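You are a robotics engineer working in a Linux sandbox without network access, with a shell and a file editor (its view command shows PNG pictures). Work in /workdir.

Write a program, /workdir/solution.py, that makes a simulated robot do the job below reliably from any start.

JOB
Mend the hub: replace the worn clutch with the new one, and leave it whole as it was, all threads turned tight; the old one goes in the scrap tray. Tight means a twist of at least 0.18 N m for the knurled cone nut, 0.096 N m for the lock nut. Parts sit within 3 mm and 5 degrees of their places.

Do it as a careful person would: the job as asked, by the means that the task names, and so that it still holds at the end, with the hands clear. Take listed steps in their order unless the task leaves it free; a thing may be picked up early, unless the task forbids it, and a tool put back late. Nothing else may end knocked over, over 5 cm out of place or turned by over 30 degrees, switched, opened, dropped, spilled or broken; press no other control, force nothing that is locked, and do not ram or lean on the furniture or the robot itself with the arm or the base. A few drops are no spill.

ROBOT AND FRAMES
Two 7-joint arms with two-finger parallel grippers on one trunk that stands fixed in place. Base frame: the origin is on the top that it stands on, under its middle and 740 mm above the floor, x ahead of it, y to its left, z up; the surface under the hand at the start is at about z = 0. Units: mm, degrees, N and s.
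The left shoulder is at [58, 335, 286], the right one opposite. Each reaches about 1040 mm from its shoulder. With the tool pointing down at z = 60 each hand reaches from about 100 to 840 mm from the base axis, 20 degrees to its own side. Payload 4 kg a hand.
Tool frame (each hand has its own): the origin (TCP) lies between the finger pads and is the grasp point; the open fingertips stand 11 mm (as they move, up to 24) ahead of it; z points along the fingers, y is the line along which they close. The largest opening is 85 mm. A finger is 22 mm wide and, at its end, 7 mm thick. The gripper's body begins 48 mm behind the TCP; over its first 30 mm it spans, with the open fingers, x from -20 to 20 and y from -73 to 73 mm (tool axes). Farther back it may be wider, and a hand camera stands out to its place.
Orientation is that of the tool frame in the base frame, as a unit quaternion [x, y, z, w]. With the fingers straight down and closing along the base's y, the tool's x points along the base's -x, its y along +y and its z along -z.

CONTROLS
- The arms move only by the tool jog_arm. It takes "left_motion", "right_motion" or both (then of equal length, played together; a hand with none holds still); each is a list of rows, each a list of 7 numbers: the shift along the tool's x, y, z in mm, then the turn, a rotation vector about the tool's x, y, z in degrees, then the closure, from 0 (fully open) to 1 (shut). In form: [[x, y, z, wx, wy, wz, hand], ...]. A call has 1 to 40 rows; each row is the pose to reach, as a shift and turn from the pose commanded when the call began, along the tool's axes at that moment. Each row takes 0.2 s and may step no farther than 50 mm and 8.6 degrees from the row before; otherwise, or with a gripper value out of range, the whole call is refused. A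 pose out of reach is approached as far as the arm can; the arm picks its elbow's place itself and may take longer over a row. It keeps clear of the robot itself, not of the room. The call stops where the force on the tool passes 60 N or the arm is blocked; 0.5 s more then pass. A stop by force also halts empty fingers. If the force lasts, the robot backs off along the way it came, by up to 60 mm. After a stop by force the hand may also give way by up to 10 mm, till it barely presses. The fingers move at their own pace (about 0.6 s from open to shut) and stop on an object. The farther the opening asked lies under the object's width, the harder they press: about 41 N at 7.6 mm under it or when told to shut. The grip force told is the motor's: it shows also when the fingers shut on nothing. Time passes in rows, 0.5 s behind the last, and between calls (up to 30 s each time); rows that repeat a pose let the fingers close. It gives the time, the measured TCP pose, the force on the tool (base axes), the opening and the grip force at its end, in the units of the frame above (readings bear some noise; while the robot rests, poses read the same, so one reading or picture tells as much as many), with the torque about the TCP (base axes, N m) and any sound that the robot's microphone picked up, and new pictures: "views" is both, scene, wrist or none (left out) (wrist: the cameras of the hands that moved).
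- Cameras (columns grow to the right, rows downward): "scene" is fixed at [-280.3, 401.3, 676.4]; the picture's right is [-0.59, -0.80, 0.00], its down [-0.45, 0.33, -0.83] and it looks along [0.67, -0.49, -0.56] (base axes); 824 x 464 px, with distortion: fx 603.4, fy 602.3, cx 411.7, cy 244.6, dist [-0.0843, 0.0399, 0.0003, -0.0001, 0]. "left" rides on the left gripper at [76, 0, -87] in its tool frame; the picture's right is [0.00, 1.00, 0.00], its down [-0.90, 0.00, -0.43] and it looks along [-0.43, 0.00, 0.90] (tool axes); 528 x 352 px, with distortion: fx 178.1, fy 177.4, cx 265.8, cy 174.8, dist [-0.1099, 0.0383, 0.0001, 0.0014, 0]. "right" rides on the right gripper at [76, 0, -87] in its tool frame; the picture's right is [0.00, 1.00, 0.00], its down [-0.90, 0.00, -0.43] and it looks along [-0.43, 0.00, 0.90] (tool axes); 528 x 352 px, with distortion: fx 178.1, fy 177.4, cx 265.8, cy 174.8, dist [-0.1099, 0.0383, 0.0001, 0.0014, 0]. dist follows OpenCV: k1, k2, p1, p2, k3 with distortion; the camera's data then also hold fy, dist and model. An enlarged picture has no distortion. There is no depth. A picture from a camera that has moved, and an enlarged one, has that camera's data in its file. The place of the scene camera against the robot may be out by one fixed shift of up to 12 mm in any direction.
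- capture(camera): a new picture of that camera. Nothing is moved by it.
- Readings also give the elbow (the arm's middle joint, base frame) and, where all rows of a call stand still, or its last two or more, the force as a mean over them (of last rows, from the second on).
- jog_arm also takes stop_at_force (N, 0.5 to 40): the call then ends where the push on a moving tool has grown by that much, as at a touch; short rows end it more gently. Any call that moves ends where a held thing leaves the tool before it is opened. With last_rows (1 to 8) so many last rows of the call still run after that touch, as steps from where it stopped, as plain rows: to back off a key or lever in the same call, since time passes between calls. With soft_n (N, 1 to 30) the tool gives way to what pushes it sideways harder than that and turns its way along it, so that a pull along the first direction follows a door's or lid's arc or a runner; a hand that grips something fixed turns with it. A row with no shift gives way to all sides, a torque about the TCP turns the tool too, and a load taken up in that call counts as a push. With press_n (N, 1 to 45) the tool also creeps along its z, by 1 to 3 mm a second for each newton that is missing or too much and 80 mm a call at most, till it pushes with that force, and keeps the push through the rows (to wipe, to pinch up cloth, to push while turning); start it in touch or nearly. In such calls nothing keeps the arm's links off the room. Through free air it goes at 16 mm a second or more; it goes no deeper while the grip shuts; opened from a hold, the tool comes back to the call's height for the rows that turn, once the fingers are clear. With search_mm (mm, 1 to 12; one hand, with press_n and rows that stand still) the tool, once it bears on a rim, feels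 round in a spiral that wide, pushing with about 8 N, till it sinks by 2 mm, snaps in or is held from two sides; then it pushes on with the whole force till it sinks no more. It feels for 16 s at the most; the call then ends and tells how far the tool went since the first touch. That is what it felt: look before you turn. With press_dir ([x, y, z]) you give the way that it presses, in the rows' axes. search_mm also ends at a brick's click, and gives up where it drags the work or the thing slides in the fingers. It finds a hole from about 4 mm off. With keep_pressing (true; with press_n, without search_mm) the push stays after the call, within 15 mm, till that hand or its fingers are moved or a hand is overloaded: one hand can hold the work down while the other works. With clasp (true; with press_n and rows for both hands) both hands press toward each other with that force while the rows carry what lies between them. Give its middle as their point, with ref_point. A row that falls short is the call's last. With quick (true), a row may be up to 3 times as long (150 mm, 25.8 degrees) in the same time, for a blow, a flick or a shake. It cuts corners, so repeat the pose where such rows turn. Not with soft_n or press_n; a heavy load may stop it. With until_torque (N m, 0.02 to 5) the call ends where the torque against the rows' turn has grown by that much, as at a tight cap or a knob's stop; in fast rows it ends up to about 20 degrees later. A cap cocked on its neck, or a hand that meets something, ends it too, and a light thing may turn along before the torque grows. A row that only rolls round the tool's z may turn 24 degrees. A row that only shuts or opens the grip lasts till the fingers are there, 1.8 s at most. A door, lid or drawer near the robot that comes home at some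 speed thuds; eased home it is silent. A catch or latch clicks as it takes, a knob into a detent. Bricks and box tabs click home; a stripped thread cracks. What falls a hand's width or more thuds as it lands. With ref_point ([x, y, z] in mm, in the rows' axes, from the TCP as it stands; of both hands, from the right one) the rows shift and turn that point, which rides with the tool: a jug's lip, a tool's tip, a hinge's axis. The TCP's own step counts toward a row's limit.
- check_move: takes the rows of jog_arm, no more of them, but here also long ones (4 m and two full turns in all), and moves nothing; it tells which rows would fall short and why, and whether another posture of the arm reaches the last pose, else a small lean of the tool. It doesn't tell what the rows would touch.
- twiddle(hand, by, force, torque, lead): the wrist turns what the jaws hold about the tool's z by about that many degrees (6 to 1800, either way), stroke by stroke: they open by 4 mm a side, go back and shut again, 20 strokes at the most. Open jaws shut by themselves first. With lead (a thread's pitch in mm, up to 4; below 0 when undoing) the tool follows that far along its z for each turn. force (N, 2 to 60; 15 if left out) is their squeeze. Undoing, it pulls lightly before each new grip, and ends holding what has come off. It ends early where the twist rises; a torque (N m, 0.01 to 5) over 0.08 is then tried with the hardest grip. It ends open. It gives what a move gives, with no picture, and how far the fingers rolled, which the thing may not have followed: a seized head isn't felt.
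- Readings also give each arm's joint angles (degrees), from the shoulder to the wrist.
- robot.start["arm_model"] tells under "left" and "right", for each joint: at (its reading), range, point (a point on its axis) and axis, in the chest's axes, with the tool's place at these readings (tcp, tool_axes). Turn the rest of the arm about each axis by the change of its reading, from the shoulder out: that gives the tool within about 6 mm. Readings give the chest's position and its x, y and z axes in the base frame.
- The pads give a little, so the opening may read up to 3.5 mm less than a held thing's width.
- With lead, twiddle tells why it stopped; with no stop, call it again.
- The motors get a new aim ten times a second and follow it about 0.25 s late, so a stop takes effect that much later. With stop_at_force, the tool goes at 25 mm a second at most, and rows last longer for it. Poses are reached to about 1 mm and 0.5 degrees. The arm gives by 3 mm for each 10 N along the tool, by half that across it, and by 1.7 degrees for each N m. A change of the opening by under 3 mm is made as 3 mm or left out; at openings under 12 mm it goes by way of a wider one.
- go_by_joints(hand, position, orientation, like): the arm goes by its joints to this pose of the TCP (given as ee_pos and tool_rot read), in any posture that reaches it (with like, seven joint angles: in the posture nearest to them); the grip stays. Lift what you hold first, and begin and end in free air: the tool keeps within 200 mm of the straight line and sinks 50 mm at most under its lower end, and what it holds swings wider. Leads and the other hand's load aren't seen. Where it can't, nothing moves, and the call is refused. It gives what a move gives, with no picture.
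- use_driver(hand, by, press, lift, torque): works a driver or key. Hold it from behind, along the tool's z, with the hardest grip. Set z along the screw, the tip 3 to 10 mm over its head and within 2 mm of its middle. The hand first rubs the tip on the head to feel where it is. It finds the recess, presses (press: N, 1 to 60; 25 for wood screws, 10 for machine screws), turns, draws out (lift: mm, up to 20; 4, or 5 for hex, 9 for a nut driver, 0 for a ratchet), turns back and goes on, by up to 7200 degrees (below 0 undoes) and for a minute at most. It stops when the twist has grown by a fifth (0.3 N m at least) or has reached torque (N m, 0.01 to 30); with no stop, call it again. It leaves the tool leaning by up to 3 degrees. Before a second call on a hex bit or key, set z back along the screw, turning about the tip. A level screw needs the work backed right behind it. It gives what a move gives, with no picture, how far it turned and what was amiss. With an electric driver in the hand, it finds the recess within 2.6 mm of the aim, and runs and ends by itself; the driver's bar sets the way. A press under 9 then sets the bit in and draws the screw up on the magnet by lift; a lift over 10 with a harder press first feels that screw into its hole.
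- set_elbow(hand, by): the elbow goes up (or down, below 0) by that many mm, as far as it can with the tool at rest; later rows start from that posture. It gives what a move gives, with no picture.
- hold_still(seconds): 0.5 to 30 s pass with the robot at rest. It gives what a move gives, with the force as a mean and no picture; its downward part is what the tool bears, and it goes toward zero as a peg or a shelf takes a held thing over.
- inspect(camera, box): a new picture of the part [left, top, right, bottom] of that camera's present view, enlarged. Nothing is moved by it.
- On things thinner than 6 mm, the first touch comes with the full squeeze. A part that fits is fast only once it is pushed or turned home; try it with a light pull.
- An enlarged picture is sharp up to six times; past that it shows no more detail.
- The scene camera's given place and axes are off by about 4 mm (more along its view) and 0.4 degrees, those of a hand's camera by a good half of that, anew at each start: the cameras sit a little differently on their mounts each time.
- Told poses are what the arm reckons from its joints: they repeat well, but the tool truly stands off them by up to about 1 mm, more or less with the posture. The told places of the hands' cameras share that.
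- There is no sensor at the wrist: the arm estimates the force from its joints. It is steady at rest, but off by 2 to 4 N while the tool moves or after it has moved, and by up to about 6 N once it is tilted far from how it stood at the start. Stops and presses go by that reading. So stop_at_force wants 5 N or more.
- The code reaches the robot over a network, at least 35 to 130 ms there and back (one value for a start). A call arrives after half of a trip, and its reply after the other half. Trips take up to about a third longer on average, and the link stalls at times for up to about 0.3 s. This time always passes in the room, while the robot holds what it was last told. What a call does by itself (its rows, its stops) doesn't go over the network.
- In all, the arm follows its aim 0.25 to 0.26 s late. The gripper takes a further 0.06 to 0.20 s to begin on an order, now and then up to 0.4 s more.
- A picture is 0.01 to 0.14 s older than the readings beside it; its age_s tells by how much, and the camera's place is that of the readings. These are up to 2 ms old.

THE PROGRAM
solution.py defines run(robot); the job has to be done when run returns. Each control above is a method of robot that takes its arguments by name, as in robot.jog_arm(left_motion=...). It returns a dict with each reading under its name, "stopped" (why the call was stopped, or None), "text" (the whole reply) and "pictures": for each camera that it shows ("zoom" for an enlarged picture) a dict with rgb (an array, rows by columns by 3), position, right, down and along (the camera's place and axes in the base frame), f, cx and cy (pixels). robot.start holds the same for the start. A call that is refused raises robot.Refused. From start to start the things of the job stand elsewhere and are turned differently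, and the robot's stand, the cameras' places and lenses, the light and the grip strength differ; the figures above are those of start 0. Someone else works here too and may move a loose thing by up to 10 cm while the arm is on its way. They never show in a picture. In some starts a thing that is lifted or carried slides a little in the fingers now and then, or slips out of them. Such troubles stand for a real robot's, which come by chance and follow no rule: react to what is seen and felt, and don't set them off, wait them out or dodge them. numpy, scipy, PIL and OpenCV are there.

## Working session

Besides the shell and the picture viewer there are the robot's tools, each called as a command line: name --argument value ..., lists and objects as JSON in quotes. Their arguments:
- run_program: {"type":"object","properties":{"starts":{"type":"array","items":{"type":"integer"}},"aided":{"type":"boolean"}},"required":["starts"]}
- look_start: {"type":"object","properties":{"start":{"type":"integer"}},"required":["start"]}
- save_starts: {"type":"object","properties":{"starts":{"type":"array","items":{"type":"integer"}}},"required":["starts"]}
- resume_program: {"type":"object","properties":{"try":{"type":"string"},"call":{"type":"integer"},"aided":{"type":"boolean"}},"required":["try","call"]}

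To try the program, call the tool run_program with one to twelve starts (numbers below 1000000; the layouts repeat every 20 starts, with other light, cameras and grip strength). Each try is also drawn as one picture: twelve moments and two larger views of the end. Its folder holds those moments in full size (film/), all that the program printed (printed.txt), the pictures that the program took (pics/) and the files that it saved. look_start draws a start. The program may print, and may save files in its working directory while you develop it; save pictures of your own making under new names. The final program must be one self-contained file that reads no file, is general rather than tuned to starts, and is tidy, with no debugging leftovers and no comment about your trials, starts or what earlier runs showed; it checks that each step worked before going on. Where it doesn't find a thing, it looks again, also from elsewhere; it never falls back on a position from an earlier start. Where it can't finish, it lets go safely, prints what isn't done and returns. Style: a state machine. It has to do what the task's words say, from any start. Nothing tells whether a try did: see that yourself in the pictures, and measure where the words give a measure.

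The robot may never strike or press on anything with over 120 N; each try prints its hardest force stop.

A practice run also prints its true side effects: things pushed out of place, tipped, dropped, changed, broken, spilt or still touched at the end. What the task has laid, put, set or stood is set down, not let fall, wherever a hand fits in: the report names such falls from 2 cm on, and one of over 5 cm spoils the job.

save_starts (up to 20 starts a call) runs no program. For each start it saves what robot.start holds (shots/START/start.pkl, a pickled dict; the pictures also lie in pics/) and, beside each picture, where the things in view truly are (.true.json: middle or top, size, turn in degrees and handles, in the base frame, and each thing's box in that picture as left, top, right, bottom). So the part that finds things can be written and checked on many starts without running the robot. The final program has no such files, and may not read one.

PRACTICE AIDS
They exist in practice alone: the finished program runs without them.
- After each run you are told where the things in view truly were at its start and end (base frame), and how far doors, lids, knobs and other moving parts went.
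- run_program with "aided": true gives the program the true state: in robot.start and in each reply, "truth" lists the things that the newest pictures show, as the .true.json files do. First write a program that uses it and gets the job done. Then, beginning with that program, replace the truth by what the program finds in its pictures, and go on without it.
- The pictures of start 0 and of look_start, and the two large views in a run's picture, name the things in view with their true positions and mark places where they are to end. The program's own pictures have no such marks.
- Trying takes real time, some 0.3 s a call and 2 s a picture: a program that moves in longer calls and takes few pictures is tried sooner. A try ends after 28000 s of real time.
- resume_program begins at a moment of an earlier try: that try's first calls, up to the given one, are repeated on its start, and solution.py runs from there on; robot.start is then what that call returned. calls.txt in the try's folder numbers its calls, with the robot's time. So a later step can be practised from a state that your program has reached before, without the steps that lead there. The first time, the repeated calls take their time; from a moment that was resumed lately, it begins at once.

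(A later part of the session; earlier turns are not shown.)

```bash
cd /workdir && cat dev/src/60_job.py
```

```text
# ---------------------------------------------------------------- the job

MOST_STEPS, MOST_TROUBLES = 300, 30


class Job:
    """The state machine. Each state does one step, checks it, and gives the next state.

    next_step picks the state that suits what is known. With no troubles, they come in this order:
        survey, find_hub, measure_hub, find_tray, search_for (the new clutch);
        from the top of the hub down: unscrew (a nut), take_off, and set_down or scrap;
        from the bottom up: pick_up, put_on, screw_on (a nut);
        check.
    A trouble leads to recover, a lost part to retake or search_for, a part in a corner to drag,
    and a dead end to give_up.

    stack: the parts on the axle, from below. undone: how far each nut is turned back from tight.
    missing: the lost parts, each with its last pose. regrip: the held part has to be taken anew.
    balked: it has borne too early once. misfit: the part on top has to come off again.
    hemmed_in: the loose parts that the hand couldn't get at for the parts on the hub.
    attempts: how often the hand has set out to pick something up since it last got hold of a part.
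    """

    def __init__(self, robot):
        self.robot = robot
        self.arm = Arm(robot, "right")
        self.bench = Bench(self.arm)
        self.surveyed = False
        self.stack = [WORN_CLUTCH, SHELL, SPROCKET, CONE_NUT, LOCK_NUT]
        self.undone = {nut: 0.0 for nut in NUTS}
        self.tight = set(NUTS)
        self.missing = {NEW_CLUTCH: None}
        self.first_spins = {}
        self.last_yaws = {}
        self.regrip = False
        self.balked = False
        self.misfit = False
        self.hemmed_in = set()
        self.attempts = 0

    def run(self):
        state, steps, troubles = self.next_step, 0, 0
        while state:
            steps += 1
            try:
                state = state() if steps < MOST_STEPS and troubles < MOST_TROUBLES else self.give_up()
            except (Trouble, self.robot.Refused) as trouble:
                print(f"{state.__name__}: {trouble}")
                troubles += 1
                state = self.recover

    @property
    def scrapped(self):
        pose = self.bench.places.get(WORN_CLUTCH)
        return pose is not None and bool(self.bench.in_tray(pose.place(WORN_CLUTCH.shape.middle)))

    @property
    def strays(self):
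        """Loose parts that have come to lie on another part or too close to the hub."""
        return [part for part, pose in self.bench.places.items() if part not in self.stack and (
            part in self.hemmed_in or part.shape.floor(pose) > 15
            or distance(pose.pos, self.bench.hub) < part.shape.size + 32)]

    @property
    def wanted(self):
        """The part that is to go to its place next."""
        if not self.scrapped:
            return WORN_CLUTCH
        return MENDED[len(self.stack)] if len(self.stack) < len(MENDED) else None

    def next_step(self):
        bench, top = self.bench, self.stack[-1] if self.stack else None
        if not self.surveyed:
            return self.survey
        if self.arm.mount is None:
            return self.find_hub
        if bench.tray is None:
            return self.find_tray
        if bench.held is WORN_CLUTCH:
            return self.scrap
        if bench.held:
            fit = not self.regrip and bench.held.grip.matches(bench.hold)
            return self.put_on if fit and bench.held is self.wanted and not self.strays else self.set_down
        if self.missing:
            return self.search_for
        if self.strays and not self.misfit:
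            return self.pick_up
        if WORN_CLUTCH in self.stack or self.misfit:
            return self.unscrew if top in NUTS and self.undone[top] <= THREAD else self.take_off
        if top in NUTS and top not in self.tight:
            return self.screw_on
        return self.pick_up if self.wanted else self.check

    # -- finding things

    def survey(self):
        """Put the left arm out of the way and map the table."""
        arm, bench, table = self.arm, self.bench, self.bench.table
        left = Arm(self.robot, "left")
        if not table.views:
            for each in (left, arm):
                table.add(each.view(each.lens))
            left.move(Pose(at(left.aim.pos, 460), left.aim.rot))
        left.swing(left.over(left.shoulder + 400 * heading(60), 460, -140), [-60, 10, 0, 80, 0, 90, 140])
        arm.go(Pose(at(arm.aim.pos, 430), arm.aim.rot))
        bench.lookouts = []
        for place in SURVEY:
            rot = pointing_down(min(180, arm.azimuth(at(place, 0)) + 145) if place[0] > 200 else 90, 12)
            arm.move(Pose(at(at(place, 0) - rot @ CAMERA, 430), rot))
            bench.lookouts.append((arm.aim, bench.map_here()))
        self.surveyed = True
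        return self.next_step

    def find_hub(self):
        """The hub is a black sprocket high over a blue plate."""
        arm, bench, table = self.arm, self.bench, self.bench.table
        for _ in bench.sweeps():
            blue = table.evidence("blue", 10)
            scores = (ndimage.uniform_filter(table.evidence("black", 117), 7)
                      * np.minimum(ndimage.uniform_filter(blue, 13) / 0.04, 1))
            for place in list(table.peaks(scores, 70, 0.12))[:3]:
                plate = table.GROUND[(blue > 0.25) & table.within(place, 95)]
                if len(plate) < 3 or not arm.reaches(arm.over(place, HIGH, -120)):
                    continue
                bench.straighten(arm.over(place, HIGH, -120))
                table.add(arm.capture())
                pose, match = bench.sight(SPROCKET, upright(place, SPROCKET.seat), 35)
                if match > FAIR_MATCH:
                    bench.note_hub(pose.pos, plate)
                    bench.places = {part: upright(pose.pos, part.seat) for part in self.stack}
                    return self.measure_hub
        return self.stop("the hub isn't in sight")

    def measure_hub(self):
        arm, bench = self.arm, self.bench
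        sights = []
        for height, roll in ((270, -120), (195, -120), (195, 0), (195, 120)):
            arm.spin(arm.roll - roll)
            arm.go(arm.over(bench.hub, height, roll))
            view = arm.zoom(at(bench.hub, 125), 48)
            for part in (LOCK_NUT, SPROCKET):
                pose, match = bench.fit_part(view, part, spins(part.shape, bench.places[part]), 9, rise=2)
                if match > GOOD_MATCH:
                    sights.append((view, part, pose))
                    bench.places[part] = pose
        if len(sights) < 6 or not bench.calibrate(sights):
            raise Trouble("the hub can't be measured")
        self.first_spins = {part: pose.spin for part, pose in bench.places.items()}
        bench.places = {part: upright(bench.hub, part.seat, self.first_spins[part]) for part in self.stack}
        return self.next_step

    def find_tray(self):
        bench, table = self.bench, self.bench.table
        for since in bench.sweeps():
            red = table.evidence("red", 14, since)
            for place in list(table.peaks(ndimage.uniform_filter(red, 9), 120, 0.2))[:3]:
                if bench.look_from(place, 300) and bench.sight_tray(place):
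                    table.bound(ndimage.binary_dilation(red > 0.3, iterations=2) & table.within(place, 110), highest=0)
                    return self.next_step
        return self.stop("the scrap tray isn't in sight")

    def search_for(self):
        """Find a part whose place isn't known: near where it was last, or anywhere on the table."""
        bench, table = self.bench, self.bench.table
        part, last = next(iter(self.missing.items()))
        pose = bench.find(part, last and last.place(part.shape.middle))
        if pose is None:
            return self.stop(f"the {part.name} isn't in sight")
        # A nut's ends look alike, so it is taken to point the way that it did last.
        if part in NUTS and pose.axis @ last.axis < -0.15:
            pose = part.shape.flipped(pose)
        corners = pose.place(part.shape.corners)
        blob = table.within(corners.mean(axis=0), part.shape.size + 12) & (table.heights < corners[:, 2].max() + 45)
        table.bound(blob, highest=0)
        bench.places[part] = pose
        del self.missing[part]
        return self.next_step

    # -- handling

    def resting(self, part):
        """A part's pose on the hub; a nut stands as high as it is undone."""
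        known = self.bench.places.get(part)
        rise = np.clip(self.undone.get(part, 0), 0, THREAD) / 360 * PITCH
        return upright(self.bench.hub, part.seat + rise, known.spin if known else 0)

    def lose(self, part, last):
        self.bench.places.pop(part, None)
        self.missing[part] = last

    def close_on(self, part, pose, width):
        """Shut the fingers on a part at `pose`."""
        arm, bench = self.arm, self.bench
        arm.fingers(width - 10)
        hold = arm.pose.inverse() * pose
        slant = abs(hold.axis[1]) * np.hypot(hold.axis[0], hold.axis[2])
        if abs(arm.width - width) > 2.5 + 15 * slant:
            if part not in self.stack:
                bench.misses.append(pose.pos)
                self.lose(part, pose)
            raise Trouble(f"the fingers missed the {part.name}")
        bench.hold = part.shape.squared(hold)
        bench.held, arm.loaded = part, True
        self.regrip = self.balked = False
        self.attempts = 0
        bench.places.pop(part, None)
        self.missing.pop(part, None)
        self.hemmed_in.discard(part)
        if part in self.stack:
            self.stack.remove(part)

    def let_go(self, pose, back=0.0):
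        """Open the fingers on a part that is now at `pose`; draw the hand that far back, and up."""
        arm, bench = self.arm, self.bench
        part, bench.held, arm.loaded = bench.held, None, False
        bench.places[part], self.last_yaws[part] = pose, yaw_of(arm.aim.rot)
        if bench.on_hub(pose):
            self.stack.append(part)
        arm.fingers(part.opening)
        if back:
            arm.go(arm.aim.shifted(-back * arm.aim.axis), stride=15)
        arm.go(arm.aim.shifted((self.over_the_axle(part) if bench.on_hub(pose) else HOVER) * UP), stride=25)

    def lift(self, height, force):
        """Lift the held part until it is all over that height; tells whether it came freely."""
        arm, bench = self.arm, self.bench
        lowest = (arm.aim * bench.hold).place(bench.held.shape.corners)[:, 2].min()
        return lowest > height or arm.feel(arm.aim.shifted((height - lowest) * UP), force)

    def lower(self, goal, beyond=3.5, stride=5.0):
        """Bring the hand down to `goal` until it or its load bears; gives how far above that it stopped."""
        self.arm.feel(goal.shifted(-beyond * UP), 9, stride)
        return self.arm.pose.pos[2] - goal.pos[2]

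    def put_down(self, place):
        """Lower the held part, which hangs over a place, let go of it and see how it has come to rest.

        If it bears too early at two places running, it is the part that hangs lower than it seems.
        """
        arm, bench, part = self.arm, self.bench, self.bench.held
        pose = part.shape.resting(place, arm.aim.rot @ bench.hold.rot)
        if self.lower(above(place[2], pose * bench.hold.inverse(), arm.width)) > 12 and not self.balked:
            self.balked = True
            bench.misses.append(place)
            raise Trouble(f"the {part.name} met something on its way down")
        self.let_go(pose, back=45 if arm.aim.axis[2] > -0.6 else 0)
        if pose.tilt < 30:
            bench.places[part], match = bench.sight(part, upright(place, place[2], pose.spin), 12, rise=0.3)
            if match > GOOD_MATCH:
                return
        self.lose(part, pose)

    def over_the_axle(self, part):
        """How far over its grip on the hub the open hand is clear of the axle."""
        return AXLE_TOP + 20 - part.seat if part.grip.lean else HOVER - 10

    def approach_hub(self, part, groups, height):
        """Go that high over the best of these poses, at which the hand has a part on the hub; gives that pose."""
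        goal = self.bench.approach(self.bench.ranked(groups, part.opening, ["hub", *self.stack], slack=5), height)
        if goal is None:
            raise Trouble(f"the hand can't get at the {part.name}'s seat")
        return goal

    def reach_for(self, part, yaws):
        """Bring the open fingers round a part on the hub, at a yaw from these groups; gives the part's pose."""
        arm, bench, grip, pose = self.arm, self.bench, part.grip, self.resting(part)
        arm.fingers(part.opening)
        tools = [[grip.tool(pose, yaw) for yaw in group] for group in yaws]
        goal = self.approach_hub(part, tools, self.over_the_axle(part))
        seen, match = bench.sight(part, pose, 3)
        if match < FAIR_MATCH:
            raise Trouble(f"the {part.name} isn't on the hub")
        pose, yaw = upright(pose.pos, pose.pos[2], seen.spin), yaw_of(goal.rot)
        arm.settle(grip.tool(pose, yaw + (wrap(pose.spin + 90 - yaw, 60) if part is LOCK_NUT else 0)))
        return pose

    def reach_for_nut(self, nut, way):
        """Reach for a nut with the wrist wound back; gives a stroke that way, in whole flats, that it has room for."""
        arm = self.arm
        self.reach_for(nut, [[arm.azimuth(self.bench.hub) + way * roll] for roll in range(120, 0, -20)])
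        return way * min((ROLL_RANGE + way * arm.roll) // 60, 4) * 60

    def stroke(self, nut, angle, squeeze):
        """Grip a nut and turn it along its thread; then open and turn back."""
        angles = np.linspace(0, angle, int(abs(angle) / 23.9) + 2)
        rows = [((0, 0, PITCH * a / 360), (0, 0, a), nut.grip.width - squeeze) for a in angles]
        rows += [(rows[-1][0], (0, 0, a), nut.grip.width + 10) for a in angles[::-1]]
        if not self.arm.jog(rows):
            raise Trouble(f"the {nut.name} doesn't turn: {self.arm.reading['stopped'] or 'no room'}")

    def tighten(self, nut, angle, squeeze):
        """Turn a nut on in small steps; tells whether it stopped so firmly that it forced the fingers apart."""
        arm, widths, spread = self.arm, [], 0.9 if nut is LOCK_NUT else 0.5
        arm.fingers(nut.grip.width - squeeze)
        if not arm.holds:
            raise Trouble(f"the fingers missed the {nut.name}")
        while len(widths) < angle / 10:
            arm.jog([((0, 0, 0), (0, 0, 10), arm.opening)] * 2)
            widths.append(arm.width)
            if widths[-1] > min(widths) + spread:
                return True
        arm.fingers(nut.grip.width + 10)
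        arm.spin(-angle)
        return False

    # -- the steps

    def unscrew(self):
        nut = self.stack[-1]
        stroke = self.reach_for_nut(nut, -1)
        self.tight.discard(nut)
        while self.undone[nut] <= THREAD:
            self.stroke(nut, stroke, 9)
            self.undone[nut] -= stroke
        self.arm.go(self.arm.aim.shifted(self.over_the_axle(nut) * UP))
        return self.next_step

    def take_off(self, part=None):
        part = part or self.stack[-1]
        pose = self.reach_for(part, [ANY_YAW])
        self.close_on(part, pose, part.grip.width)
        self.misfit = False
        if self.lift(AXLE_TOP + 14, 20 if part in NUTS else 35):
            return self.next_step
        if part in NUTS:
            self.undone[part] = THREAD - 360
        self.lower(part.grip.tool(pose, yaw_of(self.arm.aim.rot)))
        self.let_go(pose)
        raise Trouble(f"the {part.name} doesn't come off")

    def retake(self):
        """A part that slipped near the axle may have fallen back on it."""
        return self.take_off(list(self.missing)[-1])

    def set_down(self):
        """Put the held part on the table, as nearly upright as the hand can lean.

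        If it has to lie, it is best taken up again with its top toward the shoulder.
        """
        bench, part = self.bench, self.bench.held
        for lean, anyhow, spot in product(part.leans_to_rest(bench.hold), (False, True), bench.free_spots(part)):
            groups, outward = [[], [], []], heading(self.arm.azimuth(spot))
            for tool in bench.placings(spot, lean):
                pose = tool * bench.hold
                rank = np.searchsorted([-0.5, 0.2], pose.axis @ outward) if 30 < pose.tilt < 150 else 0
                if anyhow or pose.tilt < 30 or bench.is_handy(part, pose):
                    groups[rank].append(tool)
            if bench.approach(bench.ranked([group for group in groups if group], part.opening, least=5), 30):
                if bench.sight_held() < 8:
                    self.put_down(spot)
                return self.next_step
        raise Trouble(f"there is no place for the {part.name}")

    def scrap(self):
        """Put the worn clutch in the tray. It needn't stand there, so the hand leans as suits its reach."""
        bench = self.bench
        if bench.look_from(bench.tray.pos, 230) and not bench.sight_tray(bench.tray.pos):
            bench.tray = None
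            return self.next_step
        floor = at(bench.tray.pos, TRAY_FLOOR)
        tools = [bench.placings(floor, lean) for lean in (12, 25, -12, 35, -25)]
        if not bench.approach(bench.ranked(tools, WORN_CLUTCH.opening, least=-3, slack=5), 45):
            raise Trouble("the hand can't get to the scrap tray")
        bench.sight_held()
        self.put_down(floor)
        return self.next_step

    def hover_over(self, part, skew, slack):
        """Bring the open hand over a part on the table; gives the pose and the width at which to grip it."""
        arm, bench, pose = self.arm, self.bench, self.bench.places[part]
        for grip, yaws in chain(*part.ways_to_take(pose)):
            groups = [np.add(yaws, skew)]
            if part in (SHELL, SPROCKET) and grip is part.grip and part in self.last_yaws:
                groups.insert(0, [self.last_yaws[part]])
            ranked = bench.takings(part, pose, grip, groups, -slack / 8, slack)
            if ranked:
                arm.fingers(grip.opening)
            goal = bench.approach(ranked, HOVER)
            if goal is not None:
                return goal, grip.width
            bench.shunned += ranked
        return None

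    def pick_up(self):
        """Take a stray or the wanted part; where others keep the hand from it, take one of them away first.

        In a tight place the hand makes do with less room, comes at the part askew, or at last drags it out;
        not the shell, which would topple.
        """
        bench, part = self.bench, next(iter(self.strays), self.wanted)
        self.attempts += 1
        if self.attempts % 4 == 0 and part is not SHELL:
            return self.drag(part)
        for skew, slack in product((0, 13, -13, 26, -26), (0, 10, 25, 45)):
            if way := self.hover_over(part, skew, slack):
                return self.grasp(part, *way)
            for other in bench.hindrances(part, slack):
                if other in self.stack:
                    self.hemmed_in.add(part)
                    self.misfit = True
                    return self.next_step
                if way := self.hover_over(other, skew, slack):
                    return self.grasp(other, *way)
        bench.shunned.clear()
        raise Trouble(f"the hand can't get at the {part.name}")

    def close_in(self, part, goal):
        """See where the part under the hand lies now, and come down near it; gives the goal, moved along."""
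        arm, bench, guess = self.arm, self.bench, self.bench.places[part]
        pose, match = bench.sight(part, guess, 14, bench.unevenness(guess.pos))
        if match < FAIR_MATCH:
            bench.misses.append(guess.pos)
            self.lose(part, guess)
            raise Trouble(f"the {part.name} isn't where it was")
        bench.places[part] = pose
        goal = pose * guess.inverse() * goal
        if not arm.feel(goal.shifted(25 * UP), 12):
            raise Trouble("the hand met something")
        arm.settle(goal.shifted(25 * UP))
        return goal

    def grasp(self, part, goal, width):
        """Go down round the part under the hand, and lift it."""
        arm, bench = self.arm, self.bench
        goal, pose = self.close_in(part, goal), bench.places[part]
        if not arm.feel(goal, 12) and arm.pose.pos[2] > goal.pos[2] + 3:
            raise Trouble("the fingers met something")
        arm.rest()
        self.close_on(part, pose, width)
        if pose.tilt < 30 and not part.grip.matches(bench.hold):
            bench.misses.append(pose.pos)
        self.lift(part.shape.floor(pose) + 25, 20)
        return self.next_step

    def drag(self, part):
        """Bear on a part with the shut fingertips, and draw it toward the open table."""
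        arm, bench, pose = self.arm, self.bench, self.bench.places[part]
        way = bench.way_out(part)
        top = at(pose.place(part.shape.middle) + 4 * way, pose.place(part.shape.corners)[:, 2].max())
        rots = [[pointing_down(yaw, lean) for yaw in ANY_YAW] for lean in sorted(LEANS, key=abs)]
        tools = [[Pose(top - fingertip(0) * rot[:, 2], rot) for rot in group] for group in rots]
        self.withdraw()
        arm.fingers(0)
        goal = bench.approach(bench.ranked(tools, 0, [part], slack=30), HOVER)
        if goal is None:
            raise Trouble(f"the fingertips can't get at the {part.name}")
        goal = self.close_in(part, goal)
        if abs(self.lower(goal, beyond=8)) > 7:
            raise Trouble(f"the fingertips don't bear on the {part.name}")
        self.lose(part, bench.places[part].shifted(60 * way))
        arm.wipe(60 * way, HOVER)
        arm.fingers(FULL_OPENING)
        bench.shunned.clear()
        return self.next_step

    def put_on(self):
        arm, bench, part = self.arm, self.bench, self.bench.held
        seat = self.resting(part)
        over = (AXLE_TOP + 4 - seat.pos[2]) * UP
        tools = [upright(seat.pos, seat.pos[2], self.first_spins.get(part, 0) + spin) * bench.hold.inverse()
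                 for spin in range(0, 360, 10)]
        groups = [tools[:1], tools[1:]] if part in (SHELL, SPROCKET) else [tools]
        self.regrip = True
        goal = self.approach_hub(part, groups, over[2] + 10)
        seat = goal * bench.hold
        bench.sight_held()
        if not part.grip.matches(bench.hold):
            return self.set_down
        goal = seat * bench.hold.inverse()
        arm.settle(goal.shifted(over))
        if not arm.feel(goal.shifted(over - 9 * UP), 6, stride=1.5):
            arm.find_hole()
            goal = Pose(at(arm.aim.pos, goal.pos[2]), arm.aim.rot)
        short = self.lower(goal, beyond=8, stride=1.5) if part in NUTS else self.lower(goal)
        if short > 3:
            raise Trouble(f"the {part.name} stops {short:.0f} mm over its seat")
        sunk = part in NUTS and short < -2
        if sunk and bench.height_on_axle(part, seat.spin, (part.seat, seat.pos[2])) < part.seat + 3:
            bench.hold = part.shape.flipped(bench.hold)
            raise Trouble(f"the {part.name} slides past its thread, so it is upside down")
        self.let_go(seat)
        if bench.sight(part, seat, 3)[1] < FAIR_MATCH:
            self.stack.pop()
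            self.lose(part, seat)
            return self.retake
        return self.next_step

    def screw_on(self):
        arm, bench, nut = self.arm, self.bench, self.stack[-1]
        squeeze = 6 if nut is LOCK_NUT else 9
        self.undone[nut] = min(self.undone[nut], THREAD)
        stroke = self.reach_for_nut(nut, 1)
        while self.undone[nut] > 100:
            angle = min(stroke, self.undone[nut] - 60)
            self.undone[nut] -= angle
            self.stroke(nut, angle, squeeze)
        if not any(self.tighten(nut, stroke, squeeze) for _ in range(6)):
            self.misfit = True
            raise Trouble(f"the {nut.name} doesn't get tight")
        self.tight.add(nut)
        self.undone[nut] = 0.0
        bench.places[nut] = self.resting(nut)
        arm.fingers(nut.opening)
        arm.go(arm.aim.shifted(self.over_the_axle(nut) * UP))
        return self.next_step

    def check(self):
        """The lock nut shows by its height that all under it is seated; the worn clutch has to be in the tray."""
        arm, bench = self.arm, self.bench
        overhead = [Pose(at(bench.hub, 205), pointing_down(yaw)) for yaw in ANY_YAW]
        bench.approach(bench.ranked([overhead], arm.opening), 0)
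        pose, match = bench.sight(LOCK_NUT, self.resting(LOCK_NUT), 3, rise=3)
        if match < GOOD_MATCH or abs(pose.pos[2] - LOCK_NUT.seat) > 3:
            raise Trouble("the lock nut isn't on its seat")
        place = bench.places[WORN_CLUTCH].place(WORN_CLUTCH.shape.middle)
        if bench.look_from(place, 190):
            if bench.identify(WORN_CLUTCH, bench.ground(place), fallen=True)[1] < FAIR_MATCH:
                self.lose(WORN_CLUTCH, bench.places[WORN_CLUTCH])
            if not bench.sight_tray(place):
                bench.tray = None
        if not self.scrapped:
            return self.next_step
        self.withdraw()
        print("The hub is mended and the worn clutch is in the scrap tray.")
        return None

    # -- troubles

    def recover(self):
        """Get the hand clear, and note a part that is gone from the fingers or a pose that failed."""
        arm, bench = self.arm, self.bench
        arm.rest()
        slipped = bench.held and not arm.holds
        if slipped:
            self.lose(bench.held, arm.pose * bench.hold)
            bench.held, arm.loaded = None, False
        elif bench.goal is not None:
            bench.shunned.append(bench.goal)
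        bench.goal = None
        if bench.held:
            self.lift(AXLE_TOP + 14 if distance(arm.aim.pos, bench.hub) < 40 else 40, 35)
        else:
            if slipped or arm.holds:
                arm.fingers(arm.width + 36)
            arm.move(Pose(at(arm.aim.pos, max(arm.aim.pos[2], 210)), arm.aim.rot), stride=20)
        if slipped and distance(arm.aim.pos, bench.hub) < 120:
            return self.retake
        return self.next_step

    def withdraw(self):
        arm = self.arm
        arm.move(Pose(at(arm.aim.pos, max(arm.aim.pos[2], HIGH)), arm.aim.rot), stride=25)

    def stop(self, reason):
        print(f"Can't go on: {reason}.")
        return self.give_up

    def give_up(self):
        """Put down what is held, get the hand clear and tell what is left to do."""
        arm, bench = self.arm, self.bench
        with suppress(Trouble, self.robot.Refused):
            self.recover()
            if bench.held:
                self.set_down()
        with suppress(Trouble, self.robot.Refused):
            if bench.held:
                arm.loaded = False
                arm.feel(Pose(at(arm.aim.pos, 25), arm.aim.rot), 9)
                arm.fingers(arm.width + 14)
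            self.withdraw()
        left = [] if self.scrapped else ["the worn clutch isn't in the scrap tray"]
        left += [f"the {part.name} isn't on the hub" for part in MENDED if part not in self.stack]
        left += [f"the {nut.name} isn't tight" for nut in NUTS if nut in self.stack and nut not in self.tight]
        print("Not done:", "; ".join(left or ["the last check of the hub failed"]))
        return None


def run(robot):
    job = Job(robot)
    try:
        job.run()
    except Exception as error:
        print(f"Can't go on: {error!r}.")
        job.give_up()
```

```bash
cd /workdir && sed -n 170,262p runs/043_start211/calls.txt | paste - - - | cut -c1-200; ls runs/043_start211/pics | tail -20; cat dev/hooks.py
```

```text
170 365.9 s check_move	171 368.2 s jog_arm	172 369.8 s jog_arm
173 370.9 s hold_still	174 371.0 s inspect	175 373.5 s jog_arm
176 374.7 s jog_arm	177 375.9 s jog_arm	178 377.1 s hold_still
179 377.2 s inspect	180 378.4 s jog_arm	181 378.6 s check_move
182 379.7 s jog_arm	183 382.7 s jog_arm	184 385.6 s jog_arm
185 386.7 s hold_still	186 386.8 s inspect	187 389.1 s jog_arm
188 390.2 s hold_still	189 391.4 s jog_arm	190 396.2 s jog_arm
191 396.4 s check_move	192 397.4 s jog_arm	193 400.8 s jog_arm
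194 402.0 s hold_still	195 402.1 s capture	196 402.4 s check_move
197 402.5 s check_move	198 406.9 s jog_arm	199 410.0 s set_elbow
200 413.4 s jog_arm	201 415.7 s set_elbow	202 417.4 s jog_arm
203 418.5 s hold_still	204 418.6 s inspect	205 421.5 s jog_arm
206 422.5 s jog_arm	207 423.7 s jog_arm	208 424.8 s hold_still
209 424.9 s inspect	210 427.9 s jog_arm	211 435.5 s go_by_joints
212 435.6 s check_move	213 437.8 s jog_arm	214 439.7 s jog_arm
215 440.8 s hold_still	216 440.9 s inspect	217 442.8 s jog_arm
218 443.6 s jog_arm	219 444.7 s hold_still	220 446.5 s jog_arm
221 447.6 s hold_still	222 448.9 s jog_arm	223 450.7 s jog_arm
224 451.0 s check_move	225 454.9 s jog_arm	226 458.1 s jog_arm
227 461.6 s jog_arm	228 463.3 s set_elbow	229 465.6 s jog_arm
230 466.7 s hold_still	231 467.2 s check_move	232 467.3 s check_move
233 467.4 s check_move	234 468.2 s jog_arm	235 469.4 s hold_still
236 469.8 s check_move	237 469.9 s check_move	238 470.1 s check_move
239 470.9 s jog_arm	240 472.0 s hold_still	241 472.4 s check_move
242 472.6 s check_move	243 472.7 s check_move	244 473.5 s jog_arm
245 474.6 s hold_still	246 475.1 s check_move	247 475.2 s check_move
248 475.4 s check_move	249 476.2 s jog_arm	250 477.3 s hold_still
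251 477.8 s check_move	252 477.9 s check_move	253 478.0 s check_move
254 478.9 s jog_arm	255 480.0 s hold_still	256 480.4 s check_move
257 480.6 s check_move	258 480.7 s check_move	259 481.5 s jog_arm
260 482.6 s hold_still	261 483.1 s check_move	262 483.2 s check_move
186_zoom.json
186_zoom.png
192_zoom.json
192_zoom.png
199_zoom.json
199_zoom.png
209_zoom.json
209_zoom.png
214_zoom.json
214_zoom.png
222_zoom.json
222_zoom.png
231_right.json
231_right.png
241_zoom.json
241_zoom.png
246_zoom.json
246_zoom.png
254_zoom.json
254_zoom.png


# ======== DEV HOOKS (not in the final program)
import pickle as _pk, traceback as _tb, random as _rd
np.set_printoptions(precision=1, suppress=True, linewidth=200)
_LOG = open('log.txt', 'a'); _REC = []; _G = {'n': 0, 'truth': {}, 't': 0, 'drops': {}}
_NAMES = {'lock nut': 'lock nut', 'cone nut': 'knurled cone nut', 'sprocket': 'sprocket driver', 'shell': 'hub shell', 'new clutch': 'clutch', 'worn clutch': 'worn clutch'}
_CFG = dict(drop=0.0, per_part=2, parts=tuple(_NAMES))
#CFG
def _log(*a): print(*a, file=_LOG, flush=True)
def _truths(r):
    T = {}
    for cam in ('scene', 'right'): r.capture(camera=cam); T.update(_G['truth'])
    return T
class _Robot:
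    def __init__(s, r): s.r = r; s.start = r.start; s.Refused = r.Refused
    def __getattr__(s, name):
        f = getattr(s.r, name)
        def call(**kw):
            _G['n'] += 1
            job = _G.get('job'); rows = kw.get('right_motion')
            if name == 'jog_arm' and rows and job.bench.held and job.bench.held.name in _CFG['parts'] and job.bench.held.grip.matches(job.bench.hold):
                part = job.bench.held; step = job.arm.aim.rot @ rows[-1][:3]
                if np.hypot(*step[:2]) > 60 and _G['drops'].get(part, 0) < _CFG['per_part'] and _rd.random() < _CFG['drop']:
                    _G['drops'][part] = _G['drops'].get(part, 0) + 1
                    k = _rd.randrange(len(rows)); rows = [list(r) for r in (rows + rows[-1:] * 3)[:k + 3]]
                    for r in rows[k:]: r[6] = max(0, 1 - (job.arm.width + 22) / 85)
                    kw['right_motion'] = rows; _log('  INJECT drop', part.name, k)
            try: r = f(**kw)
            except s.Refused as e: _log(f"  #{_G['n']} REFUSED {name}", str(e)[:200]); _G['n'] -= 1; raise
            _G['t'] = r.get('t', _G['t'])
            if name in ('inspect', 'capture'):
                _G['truth'] = {t['name']: t for t in r.get('truth', []) if 'centre' in t}
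                for p in r['pictures'].values(): p['call'] = _G['n']
            elif name == 'check_move':
                if 'every row' not in r['text']: _log(f"  #{_G['n']} check", r['text'][27:130])
            elif name != 'hold_still':
                h = 'left' if 'left_motion' in kw or kw.get('hand') == 'left' else 'right'
                ex = [l for l in r['text'].split('\n') if not l.startswith(('left', 'right', 'chest', 't:'))]
                R = Rotation.from_quat(r[h + '_tool_rot']).as_matrix(); q = r[h + '_joint angles']
                _log(f"  #{_G['n']} {name[:3]}{len(kw.get(h + '_motion', []))} t={r['t']:.0f} p={np.array(r[h + '_ee_pos'])} yaw={yaw_of(R):.0f} ln={np.degrees(np.arctan2(R[2, 0], -R[2, 2])):.1f} F={np.array(r[h + '_force']).round().astype(int)} w={r[h + '_width']} g={r[h + '_grip_force']:.0f} tz={r[h + '_torque'][2]:.2f} q3567={[round(q[i]) for i in (2, 4, 5, 6)]} ez={r[h + '_elbow'][2]:.0f}", ' | '.join(ex).replace('(right hand)', '').replace('the force on the tool changed by as much as was asked; the commanded pose now lies on the row', 'TOUCH ').replace("'s line, as far along as the tool got", '')[:400])
            return r
        return call
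_vi = View.__init__
def _view_init(s, picture, mount=None): _vi(s, picture, mount); s.call = picture.get('call')
View.__init__ = _view_init
_refine = refine
def refine(view, shape, guess, spread, blinds=(), axes=np.eye(3)):
    pose, match = _refine(view, shape, guess, spread, blinds, axes)
    part = next((p for p in (*MENDED, WORN_CLUTCH) if p.shape is shape), None)
    if part:
        t = _G['truth'].get(_NAMES[part.name]); b = _G['job'].bench; mid = pose.place(shape.middle)
        kind = 'held' if b.held is part else 'hub' if b.on_hub(pose) else 'table'
        ex = ''
        if kind == 'held':
            h = b.arm.pose.inverse(); m0 = b.hold.place(shape.middle); ex = f"seen-hold={h.place(mid) - m0} pitch={rotvec_of((h * pose).rot @ b.hold.rot.T)[1]:.1f}"
            if t: ex += f" true-hold={h.place(t['centre']) - m0}"
        _log(f"   #{view.call} SEE {part.name} {kind} m={match:.2f} {mid} tilt={pose.tilt:.0f} az={pose.spin if pose.on_end else bearing(pose.axis):.0f}", f"err={mid - t['centre']} ttilt={t.get('tilt')} tyaw={t.get('yaw')}" if t else '', ex)
        _REC.append(dict(call=view.call, part=part.name, kind=kind, pos=pose.pos, rot=pose.rot, match=match, truth=t, truths=dict(_G['truth']), cam=(view.pose.pos, view.pose.rot), covered=np.packbits(view.covered), tool=(b.arm.pose.pos, b.arm.pose.rot), width=b.arm.width, hub=b.hub, hold=(b.hold.pos, b.hold.rot) if b.held else None, state=_G.get('state')))
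    return pose, match
_st = Bench.sight_tray
def _sight_tray(s, near):
    ok = _st(s, near); t = _G['truth'].get('scrap tray')
    _log(f"   TRAY {ok} {s.tray and s.tray.pos}", f"err={s.tray.pos[:2] - t['centre'][:2]}" if t and ok else ''); return ok
Bench.sight_tray = _sight_tray
_cal = Bench.calibrate
def _calibrate(s, sights):
    r = _cal(s, sights); _log('   CAL', r, s.hub, r and (s.arm.mount.pos, rotvec_of(s.arm.mount.rot) * 10)); return r
Bench.calibrate = _calibrate
_odd = Bench.odd_spots
def _odd_spots(s, part, since, moved):
    r = _odd(s, part, since, moved); _log('   ODD', part.name, since, [p[:2].astype(int).tolist() for p in r[:8]])
    _pk.dump(dict(views=[(v.call, v.pose.pos, v.pose.rot, np.packbits(v.covered), getattr(v, 'ref', None)) for v, _ in s.table.views], since=since, moved=moved, part=part.name, hub=s.hub, bounds=(s.table.lowest, s.table.highest), tray=(s.tray.pos, s.tray.rot), places={p.name: (q.pos, q.rot) for p, q in s.places.items()}, truth=_G.get('lost')), open(f"odd{_G['n']}.pkl", 'wb'))
    return r
Bench.odd_spots = _odd_spots
_add = Table.add
def _table_add(s, view, before=None):
    view.ref = next((k for k, (v, _) in enumerate(s.views) if v is before), None); _add(s, view, before)
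Table.add = _table_add
_app = Bench.approach
def _approach(s, ranked, height):
    r = _app(s, ranked, height)
    if ranked: _log(f"   APPROACH n={len(ranked)} got={next((k for k, p in enumerate(ranked) if p is r), None)}")
    return r
Bench.approach = _approach
def _wrap(name):
    f = getattr(Job, name)
    def g(s, *a, **k):
        _G['state'] = name
        _log(f"STATE {name} #{_G['n']} t={_G['t']:.0f} stack={len(s.stack)} held={s.bench.held.name if s.bench.held else None}")
        if name == 'search_for' and 'truth' in s.robot.start and s.stack and len(s.missing) and next(iter(s.missing.values())) is not None or name == 'search_for' and 'truth' in s.robot.start and not s.stack:
            part = next(iter(s.missing)); s.robot.hold_still(seconds=1.0); t = _G['lost'] = _truths(s.robot).get(_NAMES[part.name])
            _log('  LOST', part.name, 'near', s.missing[part].pos, 'truth', t and (t['centre'], t['tilt'], t['yaw']))
        try: return f(s, *a, **k)
        except (Trouble, s.robot.Refused) as e:
            _log('TROUBLE', name, e)
            if 'truth' in s.robot.start and 'left the fingers' not in str(e):
                T = _truths(s.robot)
                _log('  TRUTH', '; '.join(f"{k} {np.array(T[v]['centre'])} {T[v].get('tilt')}" for k, v in _NAMES.items() if v in T))
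            raise
        finally: _pk.dump(_REC, open('rec.pkl', 'wb'))
    g.__name__ = name; setattr(Job, name, g)
for _n in 'survey find_hub measure_hub find_tray unscrew take_off set_down scrap pick_up drag put_on screw_on recover search_for check give_up'.split():
    _wrap(_n)
if _CFG.get('flip'):
    _FP = next(p for p in MENDED if p.name == _CFG['flip']); _G['phase'] = 0; _fl = _FP.shape.flipped
    _ns, _fp, _sh = Job.next_step, Bench.fit_part, Bench.sight_held
    def _next_step(s):
        b = s.bench
        if not b.held and not s.missing and _FP in b.places and _FP not in s.stack and WORN_CLUTCH in s.stack and len(s.stack) == 1:
            if _G['phase'] == 0: _G['phase'] = 1; b.places[_FP] = _fl(b.places[_FP])
            if b.places[_FP].tilt > 30: s.hemmed_in.add(_FP); return s.pick_up
            if _G['phase'] == 2: _print('righted'); return None
            _G['phase'] = 2; _log('  INJECT drop flipped 0'); s.lose(_FP, _fl(b.places[_FP]))
        return _ns(s)
    def _fit_part(s, view, part, guesses, *a, **k):
        if part is not _FP or _G['phase'] != 1: return _fp(s, view, part, guesses, *a, **k)
        pose, m = _fp(s, view, part, [_fl(g) for g in guesses], *a, **k); return _fl(pose), m
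    def _sight_held(s):
        if s.held is not _FP or _G['phase'] != 1: return _sh(s)
        s.hold = _fl(s.hold); r = _sh(s); s.hold = _fl(s.hold); return r
    _next_step.__name__ = 'next_step'; Job.next_step, Bench.fit_part, Bench.sight_held = _next_step, _fit_part, _sight_held
_feel = Arm.feel
def _feel2(s, goal, force, stride=5.0):
    if force == 15: _log('   TIGHT leg', round(float(np.linalg.norm(goal.pos - s.aim.pos))), _G.get('state'))
    return _feel(s, goal, force, stride)
Arm.feel = _feel2
_hi = Bench.hindrances
def _hindrances(s, part, slack):
    r = _hi(s, part, slack); _log('   HINDER', part.name, slack, [p.name for p in r]); return r
Bench.hindrances = _hindrances
if _CFG.get('near'):
    _NP = next(p for p in MENDED if p.name == _CFG['near']); _G['phase'] = 0
    _ns, _fs = Job.next_step, Bench.free_spots
    def _next_step(s):
        b = s.bench
        if _G['phase'] == 0 and not s.stack and not b.held and not s.missing and s.scrapped: _G['phase'] = 1; s.hemmed_in.add(_NP)
        if _G['phase'] == 2 and not b.held: _G['phase'] = 3
        return _ns(s)
    def _free_spots(s, part):
        if part is not _NP or _G['phase'] not in (1, 2): return _fs(s, part)
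        _G['phase'] = 2; _log('  INJECT drop near 0')
        spots = [s.hub + r * heading(a) for r in (52, 58, 64) for a in range(0, 360, 15)]
        return [p for p in spots if s.table.clearance(p[None], s.posts(), 0)[0] > 8] + _fs(s, part)
    _next_step.__name__ = 'next_step'; Job.next_step, Bench.free_spots = _next_step, _free_spots
    if _CFG.get('few'): LEANS = (0.0, 0.0, 0.0)
if _CFG.get('cock'):
    _sd = Job.set_down; _G['cocked'] = set()
    def _set_down(s):
        b, arm, part = s.bench, s.arm, s.bench.held
        if part.name not in _CFG['cock'] or part in _G['cocked'] or distance(arm.aim.pos, b.hub) > 20: return _sd(s)
        _G['cocked'].add(part); _log('  INJECT drop cocked 0')
        rot = arm.aim.rot @ turn([0, 24 if part in NUTS else 12, 0]) @ b.hold.rot
        tool = Pose(at(b.hub, 164) - rot @ (2 * UP), rot) * b.hold.inverse()
        arm.go(tool); arm.feel(tool.shifted(-16 * UP), 6, 1.0)
        arm.loaded = False; arm.fingers(part.opening); arm.go(arm.aim.shifted(55 * UP))
        raise Trouble('the part has left the fingers')
    _set_down.__name__ = 'set_down'; Job.set_down = _set_down
if _CFG.get('skew'):
    _ho = Job.hover_over
    def _hover_over(s, part, skew, slack):
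        if not s.bench.places[part].on_end and not skew: skew = _rd.choice((26, -26, 13)); _log('  INJECT skew', part.name, skew, round(s.bench.places[part].tilt))
        return _ho(s, part, skew, slack)
    Job.hover_over = _hover_over
if _CFG.get('drag'):
    _pu = Job.pick_up; _G['dragged'] = set()
    def _pick_up(s):
        part = next(iter(s.strays), s.wanted); key = (part, round(s.bench.places[part].tilt / 45))
        if key not in _G['dragged']: _G['dragged'].add(key); s.attempts = 3; _log('  INJECT drag', part.name, s.bench.places[part].place(part.shape.middle), key[1] * 45)
        return _pu(s)
    _pick_up.__name__ = 'pick_up'; Job.pick_up = _pick_up
def _resumed(robot):
    c = _CFG['resume']; w = _Robot(robot); r = robot.capture(camera='right'); l = robot.capture(camera='left')
    w.start = {**robot.hold_still(seconds=0.5), 'pictures': {**r['pictures'], **l['pictures']}, 'truth': [], 'chest position': [0, 0, 286.],
               'arm_model': {s: {'point': [[58, y, 0], [0, 0, 0]]} for s, y in (('left', 335), ('right', -335))}}
    job = _G['job'] = Job(w); N = {p.name: p for p in (*MENDED, WORN_CLUTCH)}
    job.stack = [N[n] for n in c['stack']]; job.tight = set(); job.undone = {n: THREAD + 200 for n in NUTS}
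    job.missing = {N[n]: upright(p) for n, p in c['missing'].items()}
    job.arm.go(Pose(at(job.arm.aim.pos, 300), job.arm.aim.rot))
    job.survey(); job.find_hub()
    job.arm.mount = upright((0, 0)).varied(c['mount']); job.bench.hub = at(c['hub'], 0)
    job.bench.places = {p: upright(c['hub'], p.seat) for p in job.stack}
    return job
def run(robot):
    if not _CFG.get('resume'): _rd.seed(int(np.asarray(robot.start['pictures']['scene']['rgb']).sum()))
    job = _G['job'] = Job(_Robot(robot)) if not _CFG.get('resume') else _resumed(robot)
    try: job.run()
    except Exception as e:
        _log(_tb.format_exc()); print('EXC', _G.get('state'), repr(e)[:200])
_print = print
def print(*a, **k):
    if k or str(a[0]).startswith(('The hub', 'Not done', 'EXC', "Can't")): _print(*a, **k)
```

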